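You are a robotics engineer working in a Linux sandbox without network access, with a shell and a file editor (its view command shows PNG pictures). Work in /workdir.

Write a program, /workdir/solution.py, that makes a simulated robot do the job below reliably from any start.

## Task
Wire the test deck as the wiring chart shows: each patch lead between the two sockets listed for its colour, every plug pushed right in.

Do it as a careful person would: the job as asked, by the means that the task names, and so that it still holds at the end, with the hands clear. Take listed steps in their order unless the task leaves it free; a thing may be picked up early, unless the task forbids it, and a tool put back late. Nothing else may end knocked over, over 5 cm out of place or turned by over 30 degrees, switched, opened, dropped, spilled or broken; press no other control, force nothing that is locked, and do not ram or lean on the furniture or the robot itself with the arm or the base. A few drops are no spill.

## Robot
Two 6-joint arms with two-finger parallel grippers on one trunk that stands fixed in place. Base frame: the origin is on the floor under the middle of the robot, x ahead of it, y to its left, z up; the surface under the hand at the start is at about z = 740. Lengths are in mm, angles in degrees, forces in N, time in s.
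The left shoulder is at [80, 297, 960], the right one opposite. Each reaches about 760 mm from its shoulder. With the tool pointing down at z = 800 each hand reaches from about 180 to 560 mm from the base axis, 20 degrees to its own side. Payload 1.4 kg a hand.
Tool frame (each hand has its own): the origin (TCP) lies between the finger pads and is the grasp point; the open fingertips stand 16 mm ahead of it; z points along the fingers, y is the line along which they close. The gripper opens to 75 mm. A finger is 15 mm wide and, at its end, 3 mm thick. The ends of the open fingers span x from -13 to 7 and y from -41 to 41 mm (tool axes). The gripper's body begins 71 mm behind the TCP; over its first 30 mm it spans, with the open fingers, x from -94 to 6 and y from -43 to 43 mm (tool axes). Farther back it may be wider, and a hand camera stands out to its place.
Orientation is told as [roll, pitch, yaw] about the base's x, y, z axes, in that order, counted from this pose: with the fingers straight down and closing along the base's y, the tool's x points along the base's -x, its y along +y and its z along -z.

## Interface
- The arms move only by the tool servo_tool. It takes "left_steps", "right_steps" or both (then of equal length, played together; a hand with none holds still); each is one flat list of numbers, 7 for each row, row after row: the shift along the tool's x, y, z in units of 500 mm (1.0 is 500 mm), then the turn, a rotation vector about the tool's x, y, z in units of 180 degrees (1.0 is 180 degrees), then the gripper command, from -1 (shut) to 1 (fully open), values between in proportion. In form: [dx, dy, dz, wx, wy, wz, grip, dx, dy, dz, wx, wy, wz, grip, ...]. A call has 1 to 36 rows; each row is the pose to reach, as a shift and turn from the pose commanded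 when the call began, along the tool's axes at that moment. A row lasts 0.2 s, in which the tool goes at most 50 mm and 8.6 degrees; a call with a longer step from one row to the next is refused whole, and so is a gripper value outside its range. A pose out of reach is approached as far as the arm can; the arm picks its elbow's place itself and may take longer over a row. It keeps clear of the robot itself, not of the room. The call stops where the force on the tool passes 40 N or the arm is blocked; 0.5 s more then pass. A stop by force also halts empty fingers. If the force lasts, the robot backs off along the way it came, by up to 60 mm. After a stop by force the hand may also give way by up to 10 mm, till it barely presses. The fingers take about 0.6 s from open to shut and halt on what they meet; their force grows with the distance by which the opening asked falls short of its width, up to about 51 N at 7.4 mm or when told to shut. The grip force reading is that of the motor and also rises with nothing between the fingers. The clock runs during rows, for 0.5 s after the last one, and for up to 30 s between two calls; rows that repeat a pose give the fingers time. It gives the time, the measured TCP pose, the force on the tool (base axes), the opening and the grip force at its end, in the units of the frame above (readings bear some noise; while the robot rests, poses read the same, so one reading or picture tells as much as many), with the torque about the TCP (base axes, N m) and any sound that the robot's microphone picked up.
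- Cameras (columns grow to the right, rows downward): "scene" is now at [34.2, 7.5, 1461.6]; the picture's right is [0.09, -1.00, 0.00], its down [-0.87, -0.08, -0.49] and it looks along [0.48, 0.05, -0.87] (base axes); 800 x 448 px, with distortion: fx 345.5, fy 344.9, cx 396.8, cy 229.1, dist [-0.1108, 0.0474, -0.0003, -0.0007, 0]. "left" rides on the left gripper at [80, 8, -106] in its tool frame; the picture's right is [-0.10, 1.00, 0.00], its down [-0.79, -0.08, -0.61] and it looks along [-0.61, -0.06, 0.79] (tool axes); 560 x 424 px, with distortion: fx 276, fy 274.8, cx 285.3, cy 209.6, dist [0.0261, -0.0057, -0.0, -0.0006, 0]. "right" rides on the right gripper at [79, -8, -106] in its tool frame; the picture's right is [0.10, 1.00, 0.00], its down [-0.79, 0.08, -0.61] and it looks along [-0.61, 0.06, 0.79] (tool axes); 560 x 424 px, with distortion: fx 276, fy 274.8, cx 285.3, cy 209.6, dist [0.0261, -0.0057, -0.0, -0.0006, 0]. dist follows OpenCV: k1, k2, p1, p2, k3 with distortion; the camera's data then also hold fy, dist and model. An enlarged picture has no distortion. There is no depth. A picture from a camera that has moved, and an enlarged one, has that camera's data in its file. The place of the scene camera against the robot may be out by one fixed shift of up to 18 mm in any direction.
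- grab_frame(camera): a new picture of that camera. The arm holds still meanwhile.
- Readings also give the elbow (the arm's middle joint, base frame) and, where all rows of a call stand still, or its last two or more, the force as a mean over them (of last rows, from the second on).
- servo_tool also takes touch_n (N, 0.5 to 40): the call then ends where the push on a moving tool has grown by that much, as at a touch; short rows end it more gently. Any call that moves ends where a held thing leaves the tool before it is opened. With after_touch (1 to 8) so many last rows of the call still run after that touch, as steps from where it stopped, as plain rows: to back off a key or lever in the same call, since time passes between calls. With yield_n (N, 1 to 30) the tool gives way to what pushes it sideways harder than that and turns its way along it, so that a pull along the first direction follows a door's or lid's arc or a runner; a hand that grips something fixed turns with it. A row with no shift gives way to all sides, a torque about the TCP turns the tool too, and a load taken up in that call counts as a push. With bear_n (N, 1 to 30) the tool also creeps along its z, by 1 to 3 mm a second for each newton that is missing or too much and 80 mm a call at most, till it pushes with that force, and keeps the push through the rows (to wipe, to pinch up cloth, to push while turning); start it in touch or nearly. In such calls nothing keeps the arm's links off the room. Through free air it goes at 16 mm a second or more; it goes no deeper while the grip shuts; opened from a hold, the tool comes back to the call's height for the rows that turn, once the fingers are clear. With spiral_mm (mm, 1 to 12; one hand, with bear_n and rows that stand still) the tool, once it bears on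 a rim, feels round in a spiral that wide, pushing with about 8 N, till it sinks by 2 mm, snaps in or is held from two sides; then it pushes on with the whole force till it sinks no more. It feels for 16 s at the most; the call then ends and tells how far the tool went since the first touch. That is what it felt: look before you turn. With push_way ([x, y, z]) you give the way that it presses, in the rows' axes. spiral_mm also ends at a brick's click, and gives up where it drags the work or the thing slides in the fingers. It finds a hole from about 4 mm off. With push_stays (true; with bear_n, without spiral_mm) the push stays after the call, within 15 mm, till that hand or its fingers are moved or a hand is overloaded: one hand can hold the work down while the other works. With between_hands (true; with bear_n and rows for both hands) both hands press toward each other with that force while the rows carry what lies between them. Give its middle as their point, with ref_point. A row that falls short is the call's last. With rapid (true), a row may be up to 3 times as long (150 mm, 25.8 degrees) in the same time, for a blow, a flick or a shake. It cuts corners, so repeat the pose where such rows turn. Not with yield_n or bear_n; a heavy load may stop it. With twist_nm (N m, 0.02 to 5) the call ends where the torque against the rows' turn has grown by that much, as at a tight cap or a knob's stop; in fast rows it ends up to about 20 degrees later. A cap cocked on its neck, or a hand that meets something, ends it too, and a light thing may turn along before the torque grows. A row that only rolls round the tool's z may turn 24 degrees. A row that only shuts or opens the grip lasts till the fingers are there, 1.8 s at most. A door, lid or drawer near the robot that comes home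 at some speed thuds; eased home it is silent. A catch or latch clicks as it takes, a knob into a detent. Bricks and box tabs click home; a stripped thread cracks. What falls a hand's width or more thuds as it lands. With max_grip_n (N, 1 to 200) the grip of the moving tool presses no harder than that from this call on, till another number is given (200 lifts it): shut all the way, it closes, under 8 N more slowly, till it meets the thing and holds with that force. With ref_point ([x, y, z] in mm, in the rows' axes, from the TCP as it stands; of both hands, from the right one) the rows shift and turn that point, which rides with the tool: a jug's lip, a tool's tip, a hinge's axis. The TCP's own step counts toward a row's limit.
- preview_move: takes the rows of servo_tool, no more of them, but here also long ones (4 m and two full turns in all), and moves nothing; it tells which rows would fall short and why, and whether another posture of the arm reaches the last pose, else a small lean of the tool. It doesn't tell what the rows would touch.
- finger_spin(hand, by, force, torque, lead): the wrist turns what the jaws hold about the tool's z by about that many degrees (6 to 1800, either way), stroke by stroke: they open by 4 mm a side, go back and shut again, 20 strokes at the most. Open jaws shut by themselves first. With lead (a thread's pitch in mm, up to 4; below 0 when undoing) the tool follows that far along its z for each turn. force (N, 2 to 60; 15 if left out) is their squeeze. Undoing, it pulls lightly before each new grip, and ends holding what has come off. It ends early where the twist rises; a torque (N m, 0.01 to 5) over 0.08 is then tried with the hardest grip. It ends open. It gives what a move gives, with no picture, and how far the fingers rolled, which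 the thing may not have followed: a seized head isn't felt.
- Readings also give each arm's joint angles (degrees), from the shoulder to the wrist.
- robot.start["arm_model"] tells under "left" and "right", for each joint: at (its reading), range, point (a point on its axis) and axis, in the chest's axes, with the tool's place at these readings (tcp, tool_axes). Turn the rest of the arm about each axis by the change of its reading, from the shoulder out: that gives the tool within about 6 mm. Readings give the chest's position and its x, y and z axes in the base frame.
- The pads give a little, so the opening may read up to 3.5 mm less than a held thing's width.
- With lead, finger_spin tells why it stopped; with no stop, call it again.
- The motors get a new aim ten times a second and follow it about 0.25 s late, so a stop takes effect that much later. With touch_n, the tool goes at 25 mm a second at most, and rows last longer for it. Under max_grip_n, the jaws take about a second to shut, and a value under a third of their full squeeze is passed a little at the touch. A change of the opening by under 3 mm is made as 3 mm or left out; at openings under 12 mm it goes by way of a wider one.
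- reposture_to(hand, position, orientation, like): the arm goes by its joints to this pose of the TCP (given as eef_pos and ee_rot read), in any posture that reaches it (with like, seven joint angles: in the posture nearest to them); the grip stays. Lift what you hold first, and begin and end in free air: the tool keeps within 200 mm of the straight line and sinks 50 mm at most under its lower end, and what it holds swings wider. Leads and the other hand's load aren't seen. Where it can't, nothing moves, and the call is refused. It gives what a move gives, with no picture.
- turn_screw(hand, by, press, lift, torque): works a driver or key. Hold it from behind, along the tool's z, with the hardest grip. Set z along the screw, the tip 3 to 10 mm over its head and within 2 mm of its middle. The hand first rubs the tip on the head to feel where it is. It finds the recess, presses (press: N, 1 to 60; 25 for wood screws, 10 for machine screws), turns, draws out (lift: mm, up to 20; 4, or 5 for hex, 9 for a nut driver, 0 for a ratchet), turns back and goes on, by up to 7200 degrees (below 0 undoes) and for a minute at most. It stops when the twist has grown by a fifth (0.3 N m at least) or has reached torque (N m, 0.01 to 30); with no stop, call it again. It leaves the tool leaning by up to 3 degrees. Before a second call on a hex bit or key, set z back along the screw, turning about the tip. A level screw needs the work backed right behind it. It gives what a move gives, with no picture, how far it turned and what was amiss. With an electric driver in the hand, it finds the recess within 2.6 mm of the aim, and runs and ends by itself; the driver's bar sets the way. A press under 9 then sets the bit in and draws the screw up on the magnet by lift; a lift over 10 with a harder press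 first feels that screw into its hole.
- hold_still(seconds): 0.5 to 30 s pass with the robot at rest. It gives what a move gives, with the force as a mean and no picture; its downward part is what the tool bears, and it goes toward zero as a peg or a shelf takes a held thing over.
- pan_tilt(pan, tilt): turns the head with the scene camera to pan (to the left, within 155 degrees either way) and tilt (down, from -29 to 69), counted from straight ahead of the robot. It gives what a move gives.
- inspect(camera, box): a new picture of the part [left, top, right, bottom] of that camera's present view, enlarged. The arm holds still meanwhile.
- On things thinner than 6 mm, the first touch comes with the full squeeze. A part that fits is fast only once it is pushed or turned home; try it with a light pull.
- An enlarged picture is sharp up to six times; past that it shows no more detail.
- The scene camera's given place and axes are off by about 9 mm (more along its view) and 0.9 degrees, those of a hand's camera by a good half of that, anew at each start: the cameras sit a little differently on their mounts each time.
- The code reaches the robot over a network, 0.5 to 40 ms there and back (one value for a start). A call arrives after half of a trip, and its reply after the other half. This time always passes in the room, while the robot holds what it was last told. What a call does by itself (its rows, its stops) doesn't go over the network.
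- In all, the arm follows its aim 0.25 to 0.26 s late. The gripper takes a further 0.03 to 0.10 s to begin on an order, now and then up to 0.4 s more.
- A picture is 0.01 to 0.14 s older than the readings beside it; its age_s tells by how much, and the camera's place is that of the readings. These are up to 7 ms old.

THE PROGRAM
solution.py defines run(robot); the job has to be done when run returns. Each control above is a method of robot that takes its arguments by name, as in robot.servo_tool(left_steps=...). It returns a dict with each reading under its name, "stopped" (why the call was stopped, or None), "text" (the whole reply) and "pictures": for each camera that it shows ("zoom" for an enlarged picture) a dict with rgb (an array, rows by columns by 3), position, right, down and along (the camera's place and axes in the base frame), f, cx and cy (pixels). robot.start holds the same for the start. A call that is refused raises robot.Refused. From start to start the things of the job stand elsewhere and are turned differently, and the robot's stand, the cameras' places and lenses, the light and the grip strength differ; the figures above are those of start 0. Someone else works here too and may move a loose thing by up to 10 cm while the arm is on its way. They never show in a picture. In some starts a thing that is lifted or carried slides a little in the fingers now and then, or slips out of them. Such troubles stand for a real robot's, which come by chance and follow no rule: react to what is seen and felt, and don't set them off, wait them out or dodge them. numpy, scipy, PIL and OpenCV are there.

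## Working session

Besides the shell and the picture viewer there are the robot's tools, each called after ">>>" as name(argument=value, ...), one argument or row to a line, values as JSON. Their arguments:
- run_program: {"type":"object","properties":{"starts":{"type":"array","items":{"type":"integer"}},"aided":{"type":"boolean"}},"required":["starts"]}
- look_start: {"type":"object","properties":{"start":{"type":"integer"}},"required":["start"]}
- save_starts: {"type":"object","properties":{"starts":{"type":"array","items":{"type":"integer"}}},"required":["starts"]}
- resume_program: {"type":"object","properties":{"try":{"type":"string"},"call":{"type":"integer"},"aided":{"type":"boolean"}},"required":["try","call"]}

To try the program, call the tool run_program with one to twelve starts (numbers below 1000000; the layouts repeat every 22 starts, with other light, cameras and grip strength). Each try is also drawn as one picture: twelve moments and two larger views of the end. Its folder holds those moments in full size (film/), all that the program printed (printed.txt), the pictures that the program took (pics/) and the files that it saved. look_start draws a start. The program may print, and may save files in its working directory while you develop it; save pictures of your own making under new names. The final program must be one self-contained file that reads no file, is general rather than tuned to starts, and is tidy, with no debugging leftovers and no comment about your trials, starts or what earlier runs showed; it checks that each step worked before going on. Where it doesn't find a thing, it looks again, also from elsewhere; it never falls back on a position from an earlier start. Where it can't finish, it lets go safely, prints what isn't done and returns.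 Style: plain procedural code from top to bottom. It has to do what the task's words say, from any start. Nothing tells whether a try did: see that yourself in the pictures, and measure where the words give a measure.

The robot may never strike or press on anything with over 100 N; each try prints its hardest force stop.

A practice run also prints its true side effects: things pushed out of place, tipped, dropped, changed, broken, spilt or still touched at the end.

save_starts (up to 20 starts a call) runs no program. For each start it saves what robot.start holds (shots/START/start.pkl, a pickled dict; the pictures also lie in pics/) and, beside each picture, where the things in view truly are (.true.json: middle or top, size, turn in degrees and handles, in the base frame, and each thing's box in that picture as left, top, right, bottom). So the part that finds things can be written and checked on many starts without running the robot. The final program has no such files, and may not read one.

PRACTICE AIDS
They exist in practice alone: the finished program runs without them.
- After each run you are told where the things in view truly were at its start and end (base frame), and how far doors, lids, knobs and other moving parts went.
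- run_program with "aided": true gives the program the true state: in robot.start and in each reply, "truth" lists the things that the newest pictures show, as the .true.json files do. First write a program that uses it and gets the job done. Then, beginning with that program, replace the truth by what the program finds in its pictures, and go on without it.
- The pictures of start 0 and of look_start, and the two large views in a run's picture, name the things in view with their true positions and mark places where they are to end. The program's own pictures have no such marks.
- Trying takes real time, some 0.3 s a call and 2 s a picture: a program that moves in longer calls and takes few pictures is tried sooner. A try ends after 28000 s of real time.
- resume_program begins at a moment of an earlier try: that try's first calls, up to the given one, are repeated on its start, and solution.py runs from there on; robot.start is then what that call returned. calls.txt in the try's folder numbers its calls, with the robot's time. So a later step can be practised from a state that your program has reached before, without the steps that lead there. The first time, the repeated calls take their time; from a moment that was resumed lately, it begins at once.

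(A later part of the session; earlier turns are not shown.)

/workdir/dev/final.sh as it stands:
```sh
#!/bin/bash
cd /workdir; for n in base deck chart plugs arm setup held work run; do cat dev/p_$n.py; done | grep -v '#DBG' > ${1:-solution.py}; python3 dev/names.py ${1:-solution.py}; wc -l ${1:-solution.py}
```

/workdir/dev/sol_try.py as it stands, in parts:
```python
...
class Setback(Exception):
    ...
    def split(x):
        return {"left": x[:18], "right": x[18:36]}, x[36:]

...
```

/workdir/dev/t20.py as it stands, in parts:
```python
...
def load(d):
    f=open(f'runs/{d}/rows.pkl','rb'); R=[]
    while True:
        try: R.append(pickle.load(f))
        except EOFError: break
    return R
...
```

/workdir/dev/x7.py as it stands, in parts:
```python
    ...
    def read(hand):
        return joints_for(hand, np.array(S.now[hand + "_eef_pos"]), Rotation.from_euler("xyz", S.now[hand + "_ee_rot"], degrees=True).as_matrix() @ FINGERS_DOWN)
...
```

View /workdir/dev/v.png

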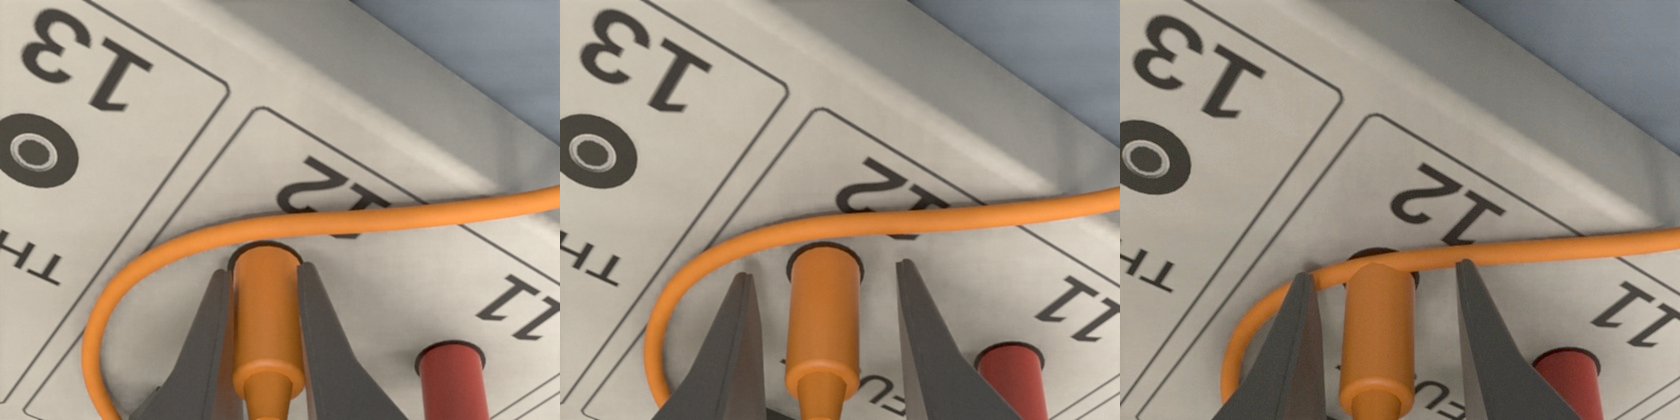

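```bash
cd /workdir; dev/final.sh | grep -v "unused local"; cp solution.py dev/sol_042.py; diff dev/sol_040.py solution.py; python3 -c "import ast;ast.parse(open('solution.py').read())"; cat dev/p_arm.py | sed -n '/^def play/,/^def settle/p'; cat runs/040_start101/printed.txt
```

```text
unused globals ['run']
{}
1453 solution.py
817a818,835
> def collar_rim(hand):
>     """Along what shares of a held plug's foot the socket's dark collar shows as a thin rim and as a broad one.
> 
>     The rim is thin where the plug is right in. The rest of it is hidden, by a cord in front of the plug or under it.
>     """
>     view, up = fingers_view(hand), pose(hand)[1][2]
>     foot = PIVOT - 18.5 * up
>     aside = np.cross(up, view["at"] - foot)
>     plane = np.array([np.cross(aside, up), aside]) / length(aside)
>     spokes = np.array([turn("z", angle)[:2, 0] for angle in range(-60, 61, 5)]) @ plane
>     centres = foot + np.array(list(product(np.arange(-14, 14, 0.15), np.arange(-5, 5, 0.15)))) @ plane
>     body, edge, rim, deck = (np.log(sample([view], centres[:, None] + radius * spokes)[0] + 8) for radius in (2.5, 5.1, 6.3, 7.3))
>     contrast = (deck - rim).mean(2)
>     best = np.sort(contrast)[:, :13].sum(1).argmax()
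>     seen, thin = contrast[best] > 0.7, length(edge - body)[best] < length(edge - rim)[best]
>     return np.mean(seen & thin), np.mean(seen & ~thin)
> 
> 
1099c1117
< def push_home(hand, plug, top, firm):
---
> def push_home(hand, plug, top, attempt):
1102c1120
<     Light rocking frees a pin that binds. A cord that is caught under the plug gives way only to firm rocking.
---
>     Light rocking frees a pin that binds. A plug that needs more may snap with a cord under it, so it has to be seen flush.
1104,1105c1122,1124
<     snapped = press(hand, plug, 14)
<     for force, rock in [(23, False), (10, True), (23, False), (14, True), (27, False), (20, True)] + [(30, True)] * 2 * firm:
---
>     stages = [(14, False), (23, False), (10, True), (23, False), (14, True), (27, False), (20, True)] + [(30, True)] * 2 * (attempt == 3)
>     for stage, (force, rock) in enumerate(stages):
>         snapped = press(hand, plug, force, rock)
1109d1127
<         snapped = press(hand, plug, force, rock)
1112c1130,1133
<     return press(hand, plug, 2) or snapped
---
>     if not (press(hand, plug, 2) or snapped):
>         return False
>     thin, broad = collar_rim(hand)
>     return thin > 0.75 or stage < 3 and (broad < 0.5 or attempt > 1)
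1151c1172
<         home, entered = push_home(hand, plug, top, attempt == 3), tip_offset(hand, plug, top)[2] < -7
---
>         home, entered = push_home(hand, plug, top, attempt), tip_offset(hand, plug, top)[2] < -7
def play(rows, **options):
    """Sends rows of (shift, turn) for each hand, with the grip that it has been given."""
    steps = {hand + "_steps": [float(x) for shift, angle in own for x in (*shift / 500, *angle / 180, S.opening[hand] / 37.5 - 1)]
             for hand, own in rows.items()}
    try:
        S.now = S.robot.servo_tool(**steps, **options)
    except S.robot.Refused as refusal:
        raise Setback(f"a move was refused: {refusal}") from refusal
    trace(rows, options)  #DBG
    if S.now["stopped"] or "bear_n" in options:
        S.lag.update(dict.fromkeys(rows, np.zeros(6)))


def stay(hand, count, **options):
    play({hand: [(np.zeros(3), np.zeros(3))] * count}, **options)


def set_grip(hand, opening, **options):
    S.opening[hand] = opening
    stay(hand, 3, **options)


def track_for(hand, waypoints, pace):
    """Poses to command, at most pace mm apart, that lead the trailing joints through the waypoints; and the last joint angles."""
    def near(a, b, step):
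        return length(a[0] - b[0]) < step and np.trace(a[1].T @ b[1]) > 1 + 2 * np.cos(np.radians(8.3))

    joints = joints_now(hand)
    track = [chain(hand, joints + S.lag[hand])[:2]]
    for goal in waypoints:
        target = joints_at(hand, goal)
        S.lag[hand] = np.clip(S.lag[hand] + 8 * (target - joints), -TRAIL, TRAIL)
        for count in range(2, 400):
            leg = [chain(hand, between + S.lag[hand])[:2] for between in np.linspace(joints, target, count)]
            if all(near(a, b, pace) for a, b in zip(leg, leg[1:])):
                break
        track, joints = track + (leg[1:] if near(track[-1], leg[1], 49) else leg), target
    return track, joints


def move(paths, pace=45, again=True):
    """Leads each of the hands through its list of poses."""
    tracks = {hand: track_for(hand, waypoints, pace) for hand, waypoints in paths.items()}
    count = max(len(track) for track, _ in tracks.values()) + 1
    for first in range(0, count - 1, 36):
        rows = {}
        for hand, (track, _) in tracks.items():
            (origin, start), *rest = (track + track[-1:] * count)[first:min(first + 37, count)]
            rows[hand] = [(start.T @ (position - origin), spin_between(start, axes)) for position, axes in rest]
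        play(rows)
        if S.now["stopped"]:
            raise Setback("a move was stopped")
    for hand, (_, target) in tracks.items():
        if length(pose(hand)[0] - paths[hand][-1][0]) > 25:
            if not again:
                raise Setback(f"the {hand} hand was held up")
            move({hand: paths[hand][-1:]}, 20, again=False)
            continue
        S.lag[hand] = np.clip(S.lag[hand] + np.clip(target - joints_now(hand), -0.6, 0.6), -TRAIL, TRAIL)
        tracelog("      miss", pose(hand)[0] - paths[hand][-1][0])  #DBG


def shake(hand, poses, sizes):
    """Leads the hand through poses that lie close together, shaking its joints by these multiples of their trail."""
    origin, start, _ = chain(hand, joints_now(hand) + S.lag[hand])
    targets = [joints_at(hand, goal) for goal in poses]
    track = [chain(hand, target + (-1) ** n * size * SHAKE) for n, (target, size) in enumerate(zip(targets, sizes))]
    play({hand: [(start.T @ (position - origin), spin_between(start, axes)) for position, axes, _ in track]})
    if S.now["stopped"]:
        raise Setback("a move was stopped")
    S.lag[hand] = targets[-1] - joints_now(hand)


def settle(hand, position, axes, within):
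Setback with the orange lead: its plug isn't between the fingers.
```

```bash
cd /workdir; python3 - <<'E'
L=[l.split() for l in open('runs/040_start101/calls.txt')]
t=0;out=[]
for l in L:
    d=float(l[1])-t; t=float(l[1])
    out.append(('%.1f'%d if l[3]=='servo_tool' else l[3][0])+(' '+' '.join(l[4:]) if len(l)>4 else ''))
print(len(L), set(len(l) for l in L))
for i in range(760,len(out),25): print(i+1,L[i][1],' '.join(out[i:i+25]))
E
grep -l "" runs/03[78]*/trace.txt | head -30 | xargs grep -h -i "force\|overload" | grep -v "bear_n': [0-9]*, 'ref_point': \[[^]]*\]}  *$" | cut -c1-260 | head -30
```

```text
1017 {4}
761 1342.9 1.3 2.1 2.4 i 1.0 i i i 0.9 i i i 2.7 i i i i i i i i i 5.3 i 1.4
786 1359.2 i 1.1 2.6 2.5 2.2 1.4 1.1 1.9 6.8 4.9 2.8 4.1 i 4.8 1.5 2.6 2.5 1.3 1.1 4.4 1.1 1.3 1.3 2.7 i
811 1420.0 4.7 2.5 1.3 i i 1.3 2.5 2.5 3.4 2.7 2.7 2.7 2.8 1.5 2.1 2.3 i i i 3.7 i 1.2 i 1.1 2.6
836 1461.3 2.1 1.3 1.4 1.7 4.2 4.1 i 4.7 1.5 2.7 1.3 1.1 4.4 1.1 1.3 1.4 2.5 i 5.0 3.1 1.7 i i 1.3 2.5
861 1512.3 2.5 2.6 3.3 7.5 7.7 2.7 2.7 1.2 i i 1.1 2.5 2.5 3.4 7.5 7.7 2.7 2.7 2.3 3.2 4.3 i 4.7 2.8 1.7
886 1589.2 i i 1.3 6.4 2.5 2.5 2.5 3.4 7.5 2.7 2.8 2.7 2.7 1.3 2.2 2.8 i 1.0 i i i 1.0 i i i
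911 1638.0 3.3 i 1.4 i 1.1 2.5 2.2 1.3 1.1 1.8 4.9 5.2 2.7 4.0 i 4.5 1.6 2.6 1.3 1.2 4.1 1.1 1.3 1.3 2.6
936 1687.9 i 4.4 2.7 1.3 i i 1.3 2.5 2.5 3.4 2.7 2.7 4.3 2.7 4.4 2.7 2.7 1.3 2.2 2.7 i i i 3.7 i
961 1739.8 1.4 i 1.1 2.6 2.1 0.8 1.1 1.0 1.3 2.7 2.7 1.0 i i i 4.3 i 1.2 i 1.2 2.5 2.1 1.3 1.1 1.8
986 1776.6 4.8 3.9 i 4.7 1.5 2.5 1.4 1.1 4.3 1.1 1.4 1.3 2.5 i 4.6 3.0 1.7 i i 1.3 2.6 2.5 2.5 3.3 2.8
1011 1829.5 2.7 2.7 2.7 1.3 2.2 3.1 i
#621 t953.5 r1392 r n8 pick p[ 299.9 -279.9  755.9] e[ 0.5  0.2 92.1] F[-0.8  0.5  0.9] op23.6 gf0  stopped in row 8 (right hand): the force on the tool passed its limit at 40 N (the readings are from after the 
#1092 t1715.5 r2669 r n3 set_grip p[ 297.3 -278.4  768.6] e[ -0.4 -12.7  89. ] F[ 0.  -0.5  4.3] op15.4 gf0 {'max_grip_n': 200} stopped in row 1 (right hand): the force on the tool passed its limit at 57 N (the readings are from after the 
#208 t287.4 r418 l n3 set_grip p[638.3 296.7 772.9] e[-16.1 -19.5  29.2] F[-1.8 -0.3  0.9] op0.0 gf40 {'max_grip_n': 200} stopped in row 2 (left hand): the force on the tool passed its limit at 40 N (the readings are from after the  
#453 t739.1 r1619 l n11 push_home p[482.8 167.9 804.5] e[ -3.  -10.5  60.1] F[ 1.2 -1.   0.2] op11.2 gf58 {'bear_n': 23, 'ref_point': [1.871061210542964, -1.125475935627165, 43.64268182342279]} stopped in row 8 (left hand): the force on the tool passed its lim
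#631 t1051.4 r2142 r n19 push_home p[ 375.1 -119.3  799.8] e[  0.4 -11.8 -29.9] F[0.7 0.3 0.5] op10.7 gf57 {'bear_n': 10, 'ref_point': [3.488921561240708, 0.6254759356271651, 37.341846820049604]} stopped in row 3 (right hand): the force on the tool passed its 
```

```bash
cd /workdir; for f in $(grep -l "set_grip.*stopped" runs/0[23]*/trace.txt); do echo $f; grep -B4 -A3 "set_grip.*stopped" $f | grep "^#" | cut -c1-200; done 2>/dev/null | tail -60; python3 - <<'E'
import pickle,glob
for f in glob.glob('/workdir/runs/03[2789]*/rows.pkl'):
    h=open(f,'rb')
    while True:
        try: n,rows,opt,r=pickle.load(h)
        except EOFError: break
        if r['stopped'] and 'max_grip_n' in opt: print(f,n,r['stopped'])
E
```

```text
runs/021_start30/trace.txt
#700 t1127.8 r1921 r n2 let_go p[ 330.5 -389.5  978.9] e[ 0.1  0.4 -0. ] F[ 2.3 -0.3  0.9] op0.0 gf39   
#701 t1132.9 r1929 l n22 put_down p[289.7 126.  774.1] e[  -0.1    0.7 -105.4] F[-2.3 -0.6 11.9] op10.8 gf51   
#702 t1133.8 r1931 l n3 set_grip p[288.9 125.4 768.8] e[  -0.4    1.1 -105.7] F[ 1.4 -0.4  0.7] op24.0 gf0  stopped in row 1 (left hand): the force on the tool passed its limit at 40 N (the readings a
#703 t1135.5 r1932 l n6 put_down p[292.8 121.7 906. ] e[   1.5   -0.5 -105.3] F[-1.6  1.3 -1.7] op24.0 gf0   
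#704 t1139.0 r1934 l n15 let_go p[329.4 391.4 981.2] e[-0.4 -0.5  0.5] F[-0.7 -0.2 -0.9] op24.0 gf0   
runs/037_start60/trace.txt
#1090 t1712.6 r2664 r n10 settle p[ 290.6 -281.2  770.6] e[  0.3 -11.8  88.8] F[-2.1 -1.5  2.3] op30.4 gf0   
#1091 t1714.7 r2668 r n8 pick p[ 292.9 -278.6  764.3] e[  0.3 -12.6  88.7] F[-3.9 -5.  17.7] op29.9 gf0   
#1092 t1715.5 r2669 r n3 set_grip p[ 297.3 -278.4  768.6] e[ -0.4 -12.7  89. ] F[ 0.  -0.5  4.3] op15.4 gf0 {'max_grip_n': 200} stopped in row 1 (right hand): the force on the tool passed its limit at
#1093 t1716.7 r2671 l n3 set_grip p[330.7 390.5 981.9] e[-0.1 -0.3  0.1] F[ 0.2  0.3 -0.4] op23.5 gf0   
#1094 t1717.6 r2673 l n2 let_go p[330.3 389.9 979.6] e[-0.1 -0.  -0. ] F[0.2 0.8 2.1] op23.5 gf0   
runs/037_start61/trace.txt
#206 t284.3 r416 l n10 settle p[624.2 301.4 768.8] e[-14.9 -17.8  29. ] F[ 6.   0.3 -0.5] op30.4 gf0   
#207 t286.4 r417 l n8 pick p[631.7 298.4 762.4] e[-15.  -18.2  29. ] F[-6.4 -0.3  0.6] op30.4 gf0   
#208 t287.4 r418 l n3 set_grip p[638.3 296.7 772.9] e[-16.1 -19.5  29.2] F[-1.8 -0.3  0.9] op0.0 gf40 {'max_grip_n': 200} stopped in row 2 (left hand): the force on the tool passed its limit at 40 N (
#209 t288.5 r419 r n3 set_grip p[ 330.7 -391.8  979.5] e[-0.4  0.1  0. ] F[ 0.1  0.3 -0.2] op23.8 gf0   
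#210 t289.4 r419 r n2 let_go p[ 330.5 -390.   981.9] e[-0.1 -0.3 -0.3] F[ 3.5 -0.7  1.6] op23.8 gf0   
runs/038_start88/trace.txt
#517 t778.8 r1614 r n2 let_go p[ 328.8 -390.5  979.5] e[ 0.   0.3 -0.1] F[-1.4 -0.4 -1.7] op23.8 gf0   
#518 t784.1 r1632 l n24 put_down p[305.4 276.3 807.5] e[  6.6 -25.6 -99.6] F[ 9.  -0.4  4.2] op10.4 gf51   
#519 t786.0 r1640 l n7 move p[325.7 345.9 795. ] e[  6.7 -11.1 -84.5] F[ 13.9 -14.4   6.3] op10.4 gf51   
#520 t787.9 r1646 l n3 set_grip p[342.5 343.2 796.9] e[ 10.3 -13.  -85.4] F[ 0.7 -0.2  0.3] op24.3 gf0  stopped in row 3 (left hand): the arm was blocked; the commanded pose is now the measured one 
#521 t790.4 r1649 l n10 rise p[338.2 342.5 966.6] e[ -3.    1.5 -84.8] F[ 0.   1.  -1.2] op24.3 gf0   
#522 t793.5 r1651 l n13 let_go p[330.1 386.9 984.4] e[0.7 0.3 0.2] F[-2.5 -0.4 -1.3] op24.3 gf0   
runs/039_start78/trace.txt
#212 t351.7 r575 l n11 push_home p[487.8 -57.5 807.1] e[ -1.4 -27.2   0.2] F[-3.8  2.3 10.7] op10.4 gf55 {'bear_n': 14, 'ref_point': [12.037332978743983, -0.8, 38.42743604598345]}  
#213 t354.5 r583 l n11 push_home p[488.4 -57.8 800.7] e[ -0.6 -28.1  -0.8] F[-9.4  4.  20.4] op10.6 gf55 {'bear_n': 23, 'ref_point': [12.037332978743983, -0.8, 38.42743604598345]}  snap
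#214 t357.2 r589 l n11 push_home p[488.4 -57.9 800.5] e[ -0.5 -28.3  -1. ] F[-10.9   5.   22.2] op10.6 gf56 {'bear_n': 22, 'ref_point': [12.037332978743983, -0.8, 38.42743604598345]}  
#215 t360.0 r595 l n11 push_home p[488.9 -58.1 803. ] e[ -0.5 -28.3  -0.9] F[-3.7  2.7  5.4] op10.6 gf55 {'bear_n': 2, 'ref_point': [12.037332978743983, -0.8, 38.42743604598345]}  
#216 t360.8 r597 l n3 set_grip p[486.7 -56.5 792.8] e[  0.2 -27.5  -0.9] F[-0.9 -0.1  2.4] op23.8 gf0  stopped in row 2 (left hand): the force on the tool passed its limit at 40 N (the readings are fr
#218 t363.0 r599 l n8 plug_in p[440.5 -56.1 935.6] e[-13.3 -14.3   1. ] F[-0.4  0.2 -1.5] op23.8 gf0   
#219 t366.3 r601 l n14 empty_sockets p[334.  393.6 978. ] e[ 0.3 -0.2 -0.2] F[2.2 0.9 0.7] op23.8 gf0   
/workdir/runs/037_start61/rows.pkl 208 stopped in row 2 (left hand): the force on the tool passed its limit at 40 N (the readings are from after the stop); the commanded pose is now the measured one
/workdir/runs/037_start60/rows.pkl 1092 stopped in row 1 (right hand): the force on the tool passed its limit at 57 N (the readings are from after the stop); the commanded pose is now the measured one
```

>>> run_program(
  starts=[112,113,114,115,116,117,118,119,120,121,122,123],
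)

```text
start 112: the program ran to its end; ended at 1985 s after 1115 calls; force stops 0; side effects: none; picture: runs/042_start112/film.png
truly, at the start (base frame, mm): blue patch lead middle [411.0, 486.0, 743.0]; blue banana plug middle [309.0, 492.0, 746.0], turned -72.0 degrees; blue banana plug middle [325.0, 443.0, 746.0], turned -72.0 degrees; red patch lead middle [329.0, 374.0, 743.0]; red banana plug middle [230.0, 366.0, 746.0], turned -70.0 degrees; red banana plug middle [248.0, 317.0, 746.0], turned -70.0 degrees; white patch lead middle [401.0, -233.0, 743.0]; white banana plug middle [325.0, -196.0, 746.0], turned -121.0 degrees; white banana plug middle [298.0, -240.0, 746.0], turned -121.0 degrees; yellow patch lead middle [480.0, -287.0, 743.0]; yellow banana plug middle [386.0, -252.0, 746.0], turned -93.0 degrees; yellow banana plug middle [383.0, -304.0, 746.0], turned -93.0 degrees; purple patch lead middle [650.0, 416.0, 743.0]; purple banana plug middle [562.0, 463.0, 746.0], turned -103.0 degrees; purple banana plug middle [550.0, 412.0, 746.0], turned -103.0 degrees; black patch lead middle [583.0, 291.0, 743.0]
truly, at the end (base frame, mm): blue patch lead middle [393.0, -129.0, 804.0]; blue banana plug middle [325.0, -89.0, 781.0], turned -123.0 degrees; blue banana plug middle [425.0, -89.0, 781.0], turned -60.0 degrees; red patch lead middle [405.0, 151.0, 798.0]; red banana plug middle [425.0, 175.0, 781.0], turned 93.0 degrees; red banana plug middle [325.0, 131.0, 781.0], turned -54.0 degrees; white patch lead middle [370.0, 191.0, 810.0]; white banana plug middle [425.0, 131.0, 781.0], turned 159.0 degrees; white banana plug middle [325.0, 175.0, 781.0], turned -41.0 degrees; yellow patch lead middle [390.0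, -15.0, 818.0]; yellow banana plug middle [325.0, -1.0, 781.0], turned -113.0 degrees; yellow banana plug middle [425.0, 43.0, 781.0], turned 28.0 degrees; purple patch lead middle [447.0, 34.0, 801.0]; purple banana plug middle [425.0, 87.0, 781.0], turned -11.0 degrees; purple banana plug middle [425.0, -45.0, 781.0], turned -56.0 degrees; black patch lead middle [391.0, 257.0, 796.0]
Setback with the purple lead: something is in the left hand's way.

start 113: the program ran to its end; ended at 1887 s after 1064 calls; force stops 0; side effects: none; picture: runs/042_start113/film.png
truly, at the start (base frame, mm): blue patch lead middle [470.0, 482.0, 743.0]; blue banana plug middle [368.0, 496.0, 746.0], turned -58.0 degrees; blue banana plug middle [396.0, 452.0, 746.0], turned -58.0 degrees; red patch lead middle [387.0, 284.0, 743.0]; red banana plug middle [301.0, 308.0, 746.0], turned -106.0 degrees; red banana plug middle [287.0, 258.0, 746.0], turned -106.0 degrees; white patch lead middle [372.0, -217.0, 743.0]; white banana plug middle [279.0, -181.0, 746.0], turned -96.0 degrees; white banana plug middle [274.0, -232.0, 746.0], turned -96.0 degrees; yellow patch lead middle [517.0, -261.0, 743.0]; yellow banana plug middle [418.0, -262.0, 746.0], turned -74.0 degrees; yellow banana plug middle [432.0, -312.0, 746.0], turned -74.0 degrees; purple patch lead middle [637.0, 450.0, 743.0]; purple banana plug middle [540.0, 471.0, 746.0], turned -87.0 degrees; purple banana plug middle [543.0, 419.0, 746.0], turned -87.0 degrees; black patch lead middle [656.0, 380.0, 743.0]
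truly, at the end (base frame, mm): blue patch lead middle [441.0, -128.0, 799.0]; blue banana plug middle [375.0, -89.0, 781.0], turned -112.0 degrees; blue banana plug middle [475.0, -89.0, 781.0], turned 171.0 degrees; red patch lead middle [428.0, 186.0, 802.0]; red banana plug middle [475.0, 175.0, 781.0], turned -167.0 degrees; red banana plug middle [375.0, 131.0, 781.0], turned -53.0 degrees; white patch lead middle [449.0, 190.0, 820.0]; white banana plug middle [375.0, 175.0, 781.0], turned -25.0 degrees; white banana plug middle [475.0, 131.0, 781.0], turned 93.0 degrees; yellow patch lead middle [448.0, 17.0, 804.0]; yellow banana plug middle [375.0, -1.0, 781.0], turned -120.0 degrees; yellow banana plug middle [475.0, 43.0, 781.0], turned 159.0 degrees; purple patch lead middle [522.0, 29.0, 819.0]; purple banana plug middle [475.0, -45.0, 781.0], turned 179.0 degrees; purple banana plug middle [475.0, 87.0, 781.0], turned -163.0 degrees; black patch lead middle [451.0, 243.0, 804.0]

start 114: the program ran to its end; ended at 1985 s after 1142 calls; force stops 0; side effects: none; picture: runs/042_start114/film.png
truly, at the start (base frame, mm): blue patch lead middle [523.0, 492.0, 743.0]; blue banana plug middle [427.0, 469.0, 746.0], turned -61.0 degrees; blue banana plug middle [451.0, 423.0, 746.0], turned -61.0 degrees; red patch lead middle [458.0, 313.0, 743.0]; red banana plug middle [371.0, 360.0, 746.0], turned -104.0 degrees; red banana plug middle [359.0, 310.0, 746.0], turned -104.0 degrees; white patch lead middle [469.0, -248.0, 743.0]; white banana plug middle [402.0, -174.0, 746.0], turned -123.0 degrees; white banana plug middle [374.0, -217.0, 746.0], turned -123.0 degrees; yellow patch lead middle [372.0, -286.0, 743.0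]; yellow banana plug middle [276.0, -261.0, 746.0], turned -90.0 degrees; yellow banana plug middle [276.0, -313.0, 746.0], turned -90.0 degrees; purple patch lead middle [634.0, 402.0, 743.0]; purple banana plug middle [552.0, 459.0, 746.0], turned -110.0 degrees; purple banana plug middle [535.0, 411.0, 746.0], turned -110.0 degrees; black patch lead middle [670.0, 353.0, 744.0]
truly, at the end (base frame, mm): blue patch lead middle [437.0, -128.0, 807.0]; blue banana plug middle [375.0, -89.0, 781.0], turned -109.0 degrees; blue banana plug middle [475.0, -89.0, 781.0], turned -67.0 degrees; red patch lead middle [428.0, 187.0, 802.0]; red banana plug middle [475.0, 175.0, 781.0], turned -135.0 degrees; red banana plug middle [375.0, 131.0, 781.0], turned -54.0 degrees; white patch lead middle [434.0, 193.0, 825.0]; white banana plug middle [475.0, 131.0, 781.0], turned 173.0 degrees; white banana plug middle [375.0, 175.0, 781.0], turned -59.0 degrees; yellow patch lead middle [443.0, -9.0, 819.0]; yellow banana plug middle [375.0, -1.0, 781.0], turned -112.0 degrees; yellow banana plug middle [475.0, 43.0, 781.0], turned 41.0 degrees; purple patch lead middle [511.0, 28.0, 844.0]; purple banana plug middle [475.0, -45.0, 781.0], turned -57.0 degrees; purple banana plug middle [475.0, 87.0, 781.0], turned -25.0 degrees; black patch lead middle [431.0, 259.0, 806.0]
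Setback with the purple lead: its plug isn't between the fingers.
Setback with the red lead: a move was stopped.

start 115: the program ran to its end; ended at 1843 s after 1054 calls; force stops 0; side effects: none; picture: runs/042_start115/film.png
truly, at the start (base frame, mm): blue patch lead middle [467.0, 446.0, 743.0]; blue banana plug middle [368.0, 469.0, 746.0], turned -72.0 degrees; blue banana plug middle [384.0, 419.0, 746.0], turned -72.0 degrees; red patch lead middle [368.0, 227.0, 743.0]; red banana plug middle [272.0, 247.0, 746.0], turned -89.0 degrees; red banana plug middle [273.0, 195.0, 746.0], turned -89.0 degrees; white patch lead middle [401.0, -236.0, 743.0]; white banana plug middle [302.0, -249.0, 746.0], turned -67.0 degrees; white banana plug middle [322.0, -297.0, 746.0], turned -67.0 degrees; yellow patch lead middle [476.0, -408.0, 743.0]; yellow banana plug middle [408.0, -336.0, 746.0], turned -121.0 degrees; yellow banana plug middle [381.0, -380.0, 746.0], turned -121.0 degrees; purple patch lead middle [731.0, 336.0, 743.0]; purple banana plug middle [650.0, 392.0, 746.0], turned -110.0 degrees; purple banana plug middle [632.0, 344.0, 746.0], turned -110.0 degrees; black patch lead middle [631.0, 313.0, 743.0]
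truly, at the end (base frame, mm): blue patch lead middle [435.0, -182.0, 788.0]; blue banana plug middle [475.0, -139.0, 781.0], turned -10.0 degrees; blue banana plug middle [375.0, -139.0, 781.0], turned -118.0 degrees; red patch lead middle [443.0, 110.0, 803.0]; red banana plug middle [475.0, 125.0, 781.0], turned 98.0 degrees; red banana plug middle [375.0, 81.0, 781.0], turned -57.0 degrees; white patch lead middle [434.0, 140.0, 822.0]; white banana plug middle [475.0, 81.0, 781.0], turned 162.0 degrees; white banana plug middle [375.0, 125.0, 781.0], turned -59.0 degrees; yellow patch lead middle [448.0, -63.0, 824.0]; yellow banana plug middle [375.0, -51.0, 781.0], turned -111.0 degrees; yellow banana plug middle [475.0, -7.0, 781.0], turned 20.0 degrees; purple patch lead middle [496.0, -38.0, 808.0]; purple banana plug middle [475.0, 37.0, 781.0], turned -97.0 degrees; purple banana plug middle [475.0, -95.0, 781.0], turned -153.0 degrees; black patch lead middle [447.0, 197.0, 789.0]

start 116: the program ran to its end; ended at 1954 s after 1111 calls; force stops 0; side effects: none; picture: runs/042_start116/film.png
truly, at the start (base frame, mm): blue patch lead middle [368.0, 312.0, 743.0]; blue banana plug middle [273.0, 340.0, 746.0], turned -91.0 degrees; blue banana plug middle [272.0, 288.0, 746.0], turned -91.0 degrees; red patch lead middle [413.0, 155.0, 743.0]; red banana plug middle [335.0, 211.0, 746.0], turned -117.0 degrees; red banana plug middle [311.0, 165.0, 746.0], turned -117.0 degrees; white patch lead middle [380.0, -326.0, 743.0]; white banana plug middle [290.0, -284.0, 746.0], turned -100.0 degrees; white banana plug middle [281.0, -335.0, 746.0], turned -100.0 degrees; yellow patch lead middle [538.0, -412.0, 743.0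]; yellow banana plug middle [435.0, -422.0, 746.0], turned -56.0 degrees; yellow banana plug middle [465.0, -465.0, 746.0], turned -56.0 degrees; purple patch lead middle [666.0, 235.0, 743.0]; purple banana plug middle [586.0, 301.0, 746.0], turned -117.0 degrees; purple banana plug middle [572.0, 251.0, 746.0], turned -118.0 degrees; black patch lead middle [629.0, 172.0, 744.0]
truly, at the end (base frame, mm): blue patch lead middle [463.0, -209.0, 801.0]; blue banana plug middle [375.0, -239.0, 781.0], turned -108.0 degrees; blue banana plug middle [475.0, -239.0, 781.0], turned 31.0 degrees; red patch lead middle [444.0, 20.0, 801.0]; red banana plug middle [375.0, -19.0, 781.0], turned -51.0 degrees; red banana plug middle [475.0, 25.0, 781.0], turned 85.0 degrees; white patch lead middle [441.0, 43.0, 835.0]; white banana plug middle [475.0, -19.0, 781.0], turned -122.0 degrees; white banana plug middle [375.0, 25.0, 781.0], turned -121.0 degrees; yellow patch lead middle [437.0, -168.0, 819.0]; yellow banana plug middle [375.0, -151.0, 781.0], turned -125.0 degrees; yellow banana plug middle [475.0, -107.0, 781.0], turned 4.0 degrees; purple patch lead middle [481.0, -153.0, 804.0]; purple banana plug middle [475.0, -195.0, 781.0], turned 143.0 degrees; purple banana plug middle [475.0, -63.0, 781.0], turned 53.0 degrees; black patch lead middle [443.0, 102.0, 791.0]
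Setback with the yellow lead: a move was stopped.

start 117: the program ran to its end; ended at 1966 s after 1084 calls; force stops 0; side effects: none; picture: runs/042_start117/film.png
truly, at the start (base frame, mm): blue patch lead middle [423.0, 264.0, 743.0]; blue banana plug middle [342.0, 322.0, 746.0], turned -110.0 degrees; blue banana plug middle [324.0, 273.0, 746.0], turned -111.0 degrees; red patch lead middle [386.0, 139.0, 743.0]; red banana plug middle [313.0, 185.0, 746.0], turned -125.0 degrees; red banana plug middle [283.0, 142.0, 746.0], turned -125.0 degrees; white patch lead middle [466.0, -385.0, 743.0]; white banana plug middle [379.0, -337.0, 746.0], turned -103.0 degrees; white banana plug middle [367.0, -387.0, 746.0], turned -104.0 degrees; yellow patch lead middle [393.0, -489.0, 743.0]; yellow banana plug middle [306.0, -441.0, 746.0], turned -104.0 degrees; yellow banana plug middle [294.0, -492.0, 746.0], turned -104.0 degrees; purple patch lead middle [626.0, 296.0, 743.0]; purple banana plug middle [548.0, 358.0, 746.0], turned -113.0 degrees; purple banana plug middle [527.0, 311.0, 746.0], turned -113.0 degrees; black patch lead middle [607.0, 186.0, 743.0]
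truly, at the end (base frame, mm): blue patch lead middle [435.0, -275.0, 798.0]; blue banana plug middle [375.0, -239.0, 781.0], turned -114.0 degrees; blue banana plug middle [475.0, -239.0, 781.0], turned -67.0 degrees; red patch lead middle [428.0, 30.0, 799.0]; red banana plug middle [475.0, 25.0, 781.0], turned 157.0 degrees; red banana plug middle [375.0, -19.0, 781.0], turned -56.0 degrees; white patch lead middle [433.0, 11.0, 811.0]; white banana plug middle [375.0, 25.0, 781.0], turned -60.0 degrees; white banana plug middle [475.0, -19.0, 781.0], turned 71.0 degrees; yellow patch lead middle [434.0, -163.0, 817.0]; yellow banana plug middle [375.0, -151.0, 781.0], turned -112.0 degrees; yellow banana plug middle [475.0, -107.0, 781.0], turned -15.0 degrees; purple patch lead middle [449.0, -159.0, 802.0]; purple banana plug middle [475.0, -195.0, 781.0], turned -152.0 degrees; purple banana plug middle [475.0, -63.0, 781.0], turned -88.0 degrees; black patch lead middle [435.0, 95.0, 793.0]
Setback with the green lead: its plug isn't between the fingers.

start 118: the program ran to its end; ended at 2127 s after 1197 calls; force stops 0; side effects: none; picture: runs/042_start118/film.png
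truly, at the start (base frame, mm): blue patch lead middle [502.0, 398.0, 743.0]; blue banana plug middle [411.0, 359.0, 746.0], turned -52.0 degrees; blue banana plug middle [443.0, 318.0, 746.0], turned -52.0 degrees; red patch lead middle [364.0, 190.0, 743.0]; red banana plug middle [269.0, 220.0, 746.0], turned -93.0 degrees; red banana plug middle [267.0, 168.0, 746.0], turned -93.0 degrees; white patch lead middle [386.0, -325.0, 743.0]; white banana plug middle [302.0, -272.0, 746.0], turned -108.0 degrees; white banana plug middle [287.0, -322.0, 746.0], turned -107.0 degrees; yellow patch lead middle [467.0, -371.0, 744.0]; yellow banana plug middle [368.0, -371.0, 746.0], turned -72.0 degrees; yellow banana plug middle [381.0, -423.0, 746.0], turned -76.0 degrees; purple patch lead middle [621.0, 338.0, 743.0]; purple banana plug middle [522.0, 348.0, 746.0], turned -81.0 degrees; purple banana plug middle [530.0, 297.0, 746.0], turned -81.0 degrees; black patch lead middle [602.0, 195.0, 743.0]
truly, at the end (base frame, mm): blue patch lead middle [443.0, -227.0, 807.0]; blue banana plug middle [375.0, -189.0, 781.0], turned -120.0 degrees; blue banana plug middle [475.0, -189.0, 781.0], turned -72.0 degrees; red patch lead middle [455.0, 44.0, 798.0]; red banana plug middle [475.0, 75.0, 781.0], turned 70.0 degrees; red banana plug middle [375.0, 31.0, 781.0], turned -43.0 degrees; white patch lead middle [451.0, 83.0, 813.0]; white banana plug middle [475.0, 31.0, 781.0], turned 125.0 degrees; white banana plug middle [375.0, 75.0, 781.0], turned -67.0 degrees; yellow patch lead middle [436.0, -124.0, 822.0]; yellow banana plug middle [475.0, -57.0, 781.0], turned 137.0 degrees; yellow banana plug middle [375.0, -101.0, 781.0], turned -115.0 degrees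; purple patch lead middle [469.0, -93.0, 801.0]; purple banana plug middle [475.0, -145.0, 781.0], turned 134.0 degrees; purple banana plug middle [475.0, -13.0, 781.0], turned 8.0 degrees; black patch lead middle [435.0, 150.0, 793.0]
Setback with the green lead: its plug isn't between the fingers.
Setback with the green lead: a move was stopped.

start 119: the program ran to its end; ended at 1685 s after 975 calls; force stops 0; side effects: none; picture: runs/042_start119/film.png
truly, at the start (base frame, mm): blue patch lead middle [510.0, 301.0, 743.0]; blue banana plug middle [418.0, 338.0, 746.0], turned -97.0 degrees; blue banana plug middle [412.0, 287.0, 746.0], turned -97.0 degrees; red patch lead middle [457.0, 205.0, 743.0]; red banana plug middle [364.0, 241.0, 746.0], turned -96.0 degrees; red banana plug middle [359.0, 189.0, 746.0], turned -96.0 degrees; white patch lead middle [383.0, -248.0, 743.0]; white banana plug middle [290.0, -205.0, 746.0], turned -83.0 degrees; white banana plug middle [295.0, -256.0, 746.0], turned -84.0 degrees; yellow patch lead middle [519.0, -378.0, 743.0]; yellow banana plug middle [421.0, -394.0, 746.0], turned -66.0 degrees; yellow banana plug middle [442.0, -442.0, 746.0], turned -66.0 degrees; purple patch lead middle [624.0, 324.0, 743.0]; purple banana plug middle [550.0, 390.0, 746.0], turned -117.0 degrees; purple banana plug middle [526.0, 344.0, 746.0], turned -117.0 degrees; black patch lead middle [666.0, 218.0, 743.0]
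truly, at the end (base frame, mm): blue patch lead middle [442.0, -221.0, 797.0]; blue banana plug middle [375.0, -189.0, 781.0], turned -94.0 degrees; blue banana plug middle [475.0, -189.0, 781.0], turned -57.0 degrees; red patch lead middle [446.0, 59.0, 803.0]; red banana plug middle [475.0, 75.0, 781.0], turned 109.0 degrees; red banana plug middle [375.0, 31.0, 781.0], turned -57.0 degrees; white patch lead middle [439.0, 88.0, 823.0]; white banana plug middle [475.0, 31.0, 781.0], turned -115.0 degrees; white banana plug middle [375.0, 75.0, 781.0], turned -54.0 degrees; yellow patch lead middle [443.0, -120.0, 823.0]; yellow banana plug middle [375.0, -101.0, 781.0], turned -117.0 degrees; yellow banana plug middle [475.0, -57.0, 781.0], turned -36.0 degrees; purple patch lead middle [509.0, -80.0, 824.0]; purple banana plug middle [475.0, -13.0, 781.0], turned 66.0 degrees; purple banana plug middle [475.0, -145.0, 781.0], turned -151.0 degrees; black patch lead middle [441.0, 149.0, 794.0]

start 120: the program ran to its end; ended at 1941 s after 1121 calls; force stops 0; side effects: none; picture: runs/042_start120/film.png
truly, at the start (base frame, mm): blue patch lead middle [472.0, 453.0, 743.0]; blue banana plug middle [380.0, 491.0, 746.0], turned -97.0 degrees; blue banana plug middle [374.0, 439.0, 746.0], turned -97.0 degrees; red patch lead middle [463.0, 338.0, 743.0]; red banana plug middle [364.0, 343.0, 746.0], turned -70.0 degrees; red banana plug middle [382.0, 294.0, 746.0], turned -70.0 degrees; white patch lead middle [408.0, -247.0, 743.0]; white banana plug middle [342.0, -177.0, 746.0], turned -128.0 degrees; white banana plug middle [310.0, -218.0, 746.0], turned -128.0 degrees; yellow patch lead middle [520.0, -294.0, 743.0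]; yellow banana plug middle [421.0, -298.0, 746.0], turned -73.0 degrees; yellow banana plug middle [436.0, -347.0, 746.0], turned -73.0 degrees; purple patch lead middle [718.0, 395.0, 743.0]; black patch lead middle [619.0, 312.0, 743.0]; black banana plug middle [526.0, 346.0, 746.0], turned -95.0 degrees; black banana plug middle [522.0, 295.0, 746.0], turned -95.0 degrees
truly, at the end (base frame, mm): blue patch lead middle [437.0, -128.0, 807.0]; blue banana plug middle [375.0, -89.0, 781.0], turned -106.0 degrees; blue banana plug middle [475.0, -89.0, 781.0], turned -64.0 degrees; red patch lead middle [430.0, 179.0, 805.0]; red banana plug middle [475.0, 175.0, 781.0], turned 163.0 degrees; red banana plug middle [375.0, 131.0, 781.0], turned -50.0 degrees; white patch lead middle [426.0, 185.0, 821.0]; white banana plug middle [475.0, 131.0, 781.0], turned -164.0 degrees; white banana plug middle [375.0, 175.0, 781.0], turned -66.0 degrees; yellow patch lead middle [425.0, 43.0, 804.0]; yellow banana plug middle [475.0, 43.0, 781.0], turned 157.0 degrees; yellow banana plug middle [375.0, -1.0, 781.0], turned -56.0 degrees; purple patch lead middle [469.0, 41.0, 807.0]; purple banana plug middle [475.0, -45.0, 781.0], turned 141.0 degrees; purple banana plug middle [475.0, 87.0, 781.0], turned -43.0 degrees; black patch lead middle [432.0, 262.0, 810.0]
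Setback with the purple lead: its plug isn't between the fingers.

start 121: the program ran to its end; ended at 1840 s after 1037 calls; force stops 0; side effects: none; picture: runs/042_start121/film.png
truly, at the start (base frame, mm): blue patch lead middle [450.0, 506.0, 743.0]; blue banana plug middle [358.0, 544.0, 746.0], turned -97.0 degrees; blue banana plug middle [351.0, 493.0, 746.0], turned -97.0 degrees; red patch lead middle [381.0, 381.0, 743.0]; red banana plug middle [282.0, 365.0, 746.0], turned -66.0 degrees; red banana plug middle [304.0, 318.0, 746.0], turned -66.0 degrees; white patch lead middle [416.0, -173.0, 743.0]; white banana plug middle [331.0, -127.0, 746.0], turned -108.0 degrees; white banana plug middle [315.0, -176.0, 746.0], turned -108.0 degrees; yellow patch lead middle [520.0, -215.0, 743.0]; yellow banana plug middle [420.0, -217.0, 746.0], turned -74.0 degrees; yellow banana plug middle [435.0, -267.0, 746.0], turned -74.0 degrees; purple patch lead middle [630.0, 468.0, 743.0]; purple banana plug middle [538.0, 508.0, 746.0], turned -98.0 degrees; purple banana plug middle [531.0, 456.0, 746.0], turned -98.0 degrees; black patch lead middle [673.0, 394.0, 743.0]
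truly, at the end (base frame, mm): blue patch lead middle [438.0, -77.0, 808.0]; blue banana plug middle [375.0, -39.0, 781.0], turned -110.0 degrees; blue banana plug middle [475.0, -39.0, 781.0], turned -40.0 degrees; red patch lead middle [421.0, 236.0, 808.0]; red banana plug middle [475.0, 225.0, 781.0], turned -148.0 degrees; red banana plug middle [375.0, 181.0, 781.0], turned -50.0 degrees; white patch lead middle [430.0, 249.0, 812.0]; white banana plug middle [375.0, 225.0, 781.0], turned -43.0 degrees; white banana plug middle [475.0, 181.0, 781.0], turned 47.0 degrees; yellow patch lead middle [444.0, 87.0, 797.0]; yellow banana plug middle [475.0, 93.0, 783.0], turned 125.0 degrees; yellow banana plug middle [375.0, 49.0, 781.0], turned -16.0 degrees; purple patch lead middle [461.0, 103.0, 799.0]; purple banana plug middle [475.0, 5.0, 781.0], turned -143.0 degrees; purple banana plug middle [475.0, 137.0, 781.0], turned -27.0 degrees; black patch lead middle [431.0, 300.0, 789.0]

start 122: the program ran to its end; ended at 2080 s after 1170 calls; force stops 0; side effects: none; picture: runs/042_start122/film.png
truly, at the start (base frame, mm): blue patch lead middle [482.0, 497.0, 750.0]; blue banana plug middle [389.0, 464.0, 746.0], turned -52.0 degrees; blue banana plug middle [421.0, 423.0, 746.0], turned -53.0 degrees; red patch lead middle [421.0, 404.0, 743.0]; red banana plug middle [323.0, 389.0, 746.0], turned -66.0 degrees; red banana plug middle [344.0, 341.0, 746.0], turned -66.0 degrees; white patch lead middle [477.0, -209.0, 743.0]; white banana plug middle [383.0, -178.0, 746.0], turned -93.0 degrees; white banana plug middle [380.0, -230.0, 746.0], turned -93.0 degrees; yellow patch lead middle [369.0, -291.0, 743.0]; yellow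 banana plug middle [292.0, -227.0, 746.0], turned -114.0 degrees; yellow banana plug middle [270.0, -275.0, 746.0], turned -114.0 degrees; purple patch lead middle [704.0, 388.0, 743.0]; purple banana plug middle [618.0, 438.0, 746.0], turned -105.0 degrees; purple banana plug middle [604.0, 388.0, 746.0], turned -105.0 degrees; black patch lead middle [640.0, 305.0, 743.0]
truly, at the end (base frame, mm): blue patch lead middle [424.0, -133.0, 807.0]; blue banana plug middle [375.0, -89.0, 781.0], turned -147.0 degrees; blue banana plug middle [475.0, -89.0, 781.0], turned -15.0 degrees; red patch lead middle [465.0, 128.0, 806.0]; red banana plug middle [475.0, 175.0, 781.0], turned 169.0 degrees; red banana plug middle [375.0, 131.0, 781.0], turned -63.0 degrees; white patch lead middle [456.0, 181.0, 804.0]; white banana plug middle [375.0, 175.0, 781.0], turned -111.0 degrees; white banana plug middle [475.0, 131.0, 781.0], turned 128.0 degrees; yellow patch lead middle [449.0, -13.0, 818.0]; yellow banana plug middle [375.0, -1.0, 781.0], turned -120.0 degrees; yellow banana plug middle [475.0, 43.0, 781.0], turned 20.0 degrees; purple patch lead middle [461.0, 29.0, 807.0]; purple banana plug middle [475.0, -45.0, 781.0], turned 136.0 degrees; purple banana plug middle [475.0, 87.0, 781.0], turned -32.0 degrees; black patch lead middle [426.0, 262.0, 807.0]
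Setback with the green lead: a move was stopped.
Setback with the yellow lead: its plug isn't between the fingers.
Setback with the yellow lead: its plug isn't between the fingers.

start 123: the program ran to its end; ended at 1878 s after 1039 calls; force stops 0; side effects: none; picture: runs/042_start123/film.png
truly, at the start (base frame, mm): blue patch lead middle [448.0, 320.0, 743.0]; blue banana plug middle [361.0, 368.0, 746.0], turned -104.0 degrees; blue banana plug middle [348.0, 318.0, 746.0], turned -104.0 degrees; red patch lead middle [352.0, 172.0, 743.0]; red banana plug middle [277.0, 145.0, 746.0], turned -79.0 degrees; red banana plug middle [286.0, 94.0, 746.0], turned -79.0 degrees; white patch lead middle [497.0, -329.0, 743.0]; white banana plug middle [413.0, -276.0, 746.0], turned -107.0 degrees; white banana plug middle [397.0, -326.0, 746.0], turned -107.0 degrees; yellow patch lead middle [381.0, -340.0, 743.0]; yellow banana plug middle [288.0, -296.0, 746.0], turned -75.0 degrees; yellow banana plug middle [302.0, -346.0, 746.0], turned -75.0 degrees; purple patch lead middle [711.0, 273.0, 744.0]; purple banana plug middle [615.0, 300.0, 746.0], turned -89.0 degrees; purple banana plug middle [615.0, 246.0, 746.0], turned -90.0 degrees; black patch lead middle [633.0, 229.0, 743.0]
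truly, at the end (base frame, mm): blue patch lead middle [445.0, -224.0, 804.0]; blue banana plug middle [375.0, -189.0, 781.0], turned -112.0 degrees; blue banana plug middle [475.0, -189.0, 781.0], turned -69.0 degrees; red patch lead middle [413.0, 79.0, 803.0]; red banana plug middle [375.0, 31.0, 781.0], turned -48.0 degrees; red banana plug middle [475.0, 75.0, 781.0], turned -20.0 degrees; white patch lead middle [422.0, 52.0, 808.0]; white banana plug middle [475.0, 31.0, 781.0], turned 168.0 degrees; white banana plug middle [375.0, 75.0, 781.0], turned -158.0 degrees; yellow patch lead middle [442.0, -129.0, 808.0]; yellow banana plug middle [375.0, -101.0, 781.0], turned -116.0 degrees; yellow banana plug middle [475.0, -57.0, 781.0], turned -179.0 degrees; purple patch lead middle [453.0, -108.0, 809.0]; purple banana plug middle [475.0, -145.0, 781.0], turned -154.0 degrees; purple banana plug middle [475.0, -13.0, 781.0], turned -126.0 degrees; black patch lead middle [434.0, 173.0, 808.0]
```

```bash
cd /workdir; cmp solution.py dev/sol_042.py && echo same; ls runs | tail -14; ls runs/042_start121 runs/042_start121/film; ls runs/042_start121/pics | wc -l; ls runs/042_start121/pics | sort -n | tail -12; f=$(ls runs/042_start121/pics/*zoom.json | sort -V | tail -3 | head -1); cat $f; sed -n 1,40p dev/t40.py
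```

```text
same
040_start111
041_start84
042_start112
042_start113
042_start114
042_start115
042_start116
042_start117
042_start118
042_start119
042_start120
042_start121
042_start122
042_start123
runs/042_start121:
calls.txt
film
film.png
pics
printed.txt
solution.py

runs/042_start121/film:
00_0s.png
01_47s.png
02_97s.png
03_159s.png
04_258s.png
05_400s.png
06_653s.png
07_806s.png
08_995s.png
09_1232s.png
10_1522s.png
11_1840s.png
610
1076_zoom.json
1076_zoom.png
1087_zoom.json
1087_zoom.png
1091_zoom.json
1091_zoom.png
1092_zoom.json
1092_zoom.png
1100_zoom.json
1100_zoom.png
1104_zoom.json
1104_zoom.png
{"position": [309.2, 1.7, 931.9], "right": [-0.8008, 0.5963, -0.0557], "down": [0.3699, 0.5654, 0.7373], "along": [0.4712, 0.5698, -0.6734], "f": 858.1, "cx": 265.3, "cy": 365.6, "age_s": 0.038}import glob,json,os,sys
exec(open('solution.py').read())
log=lambda *a:None
def load_view(f,scene=True):
    j=json.load(open(f[:-4]+'.json')); j['rgb']=cv2.imread(f)[:,:,::-1].copy(); v=as_view(j)
    return {**v,**S.scene_pose} if scene else v
def load_run(d):
    st=pickle.load(open(sorted(glob.glob(d+'/st_*'))[0],'rb')); vars(S).update(st); S.failed=[]
def zooms(d): return sorted(glob.glob(d+'/pics/*_zoom.png'),key=lambda f:int(os.path.basename(f).split('_')[0]))
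def first_views(d): return [load_view(f) for f in zooms(d)[:9]]
def by_call(d):
    calls=[int(l.split()[0]) for l in open(d+'/calls.txt') if l.split()[-1]=='inspect']
    z=zooms(d); assert len(z)==len(calls),(len(z),len(calls)); return dict(zip(calls,z))
if __name__=='__main__':
  from multiprocessing import Pool
  def one(d):
    load_run(d); vs=first_views(d); out=[]
    for c in COLOURS:
        S.colour=c
        ps=find_plugs(map_table(vs,'scene',c,TABLE_RANGE),0)[:3]
        out.append(c[:3]+' '+' '.join('%2d'%(100*p.score) for p in ps).ljust(8))
    return d[5:]+' '+' | '.join(out)
  ds=[d for d in sorted(glob.glob('runs/03[27]*')) if glob.glob(d+'/st_*') and os.path.exists(d+'/pics/013_zoom.png')]
  with Pool(2) as p:
    for l in p.imap(one,ds): print(l)
```

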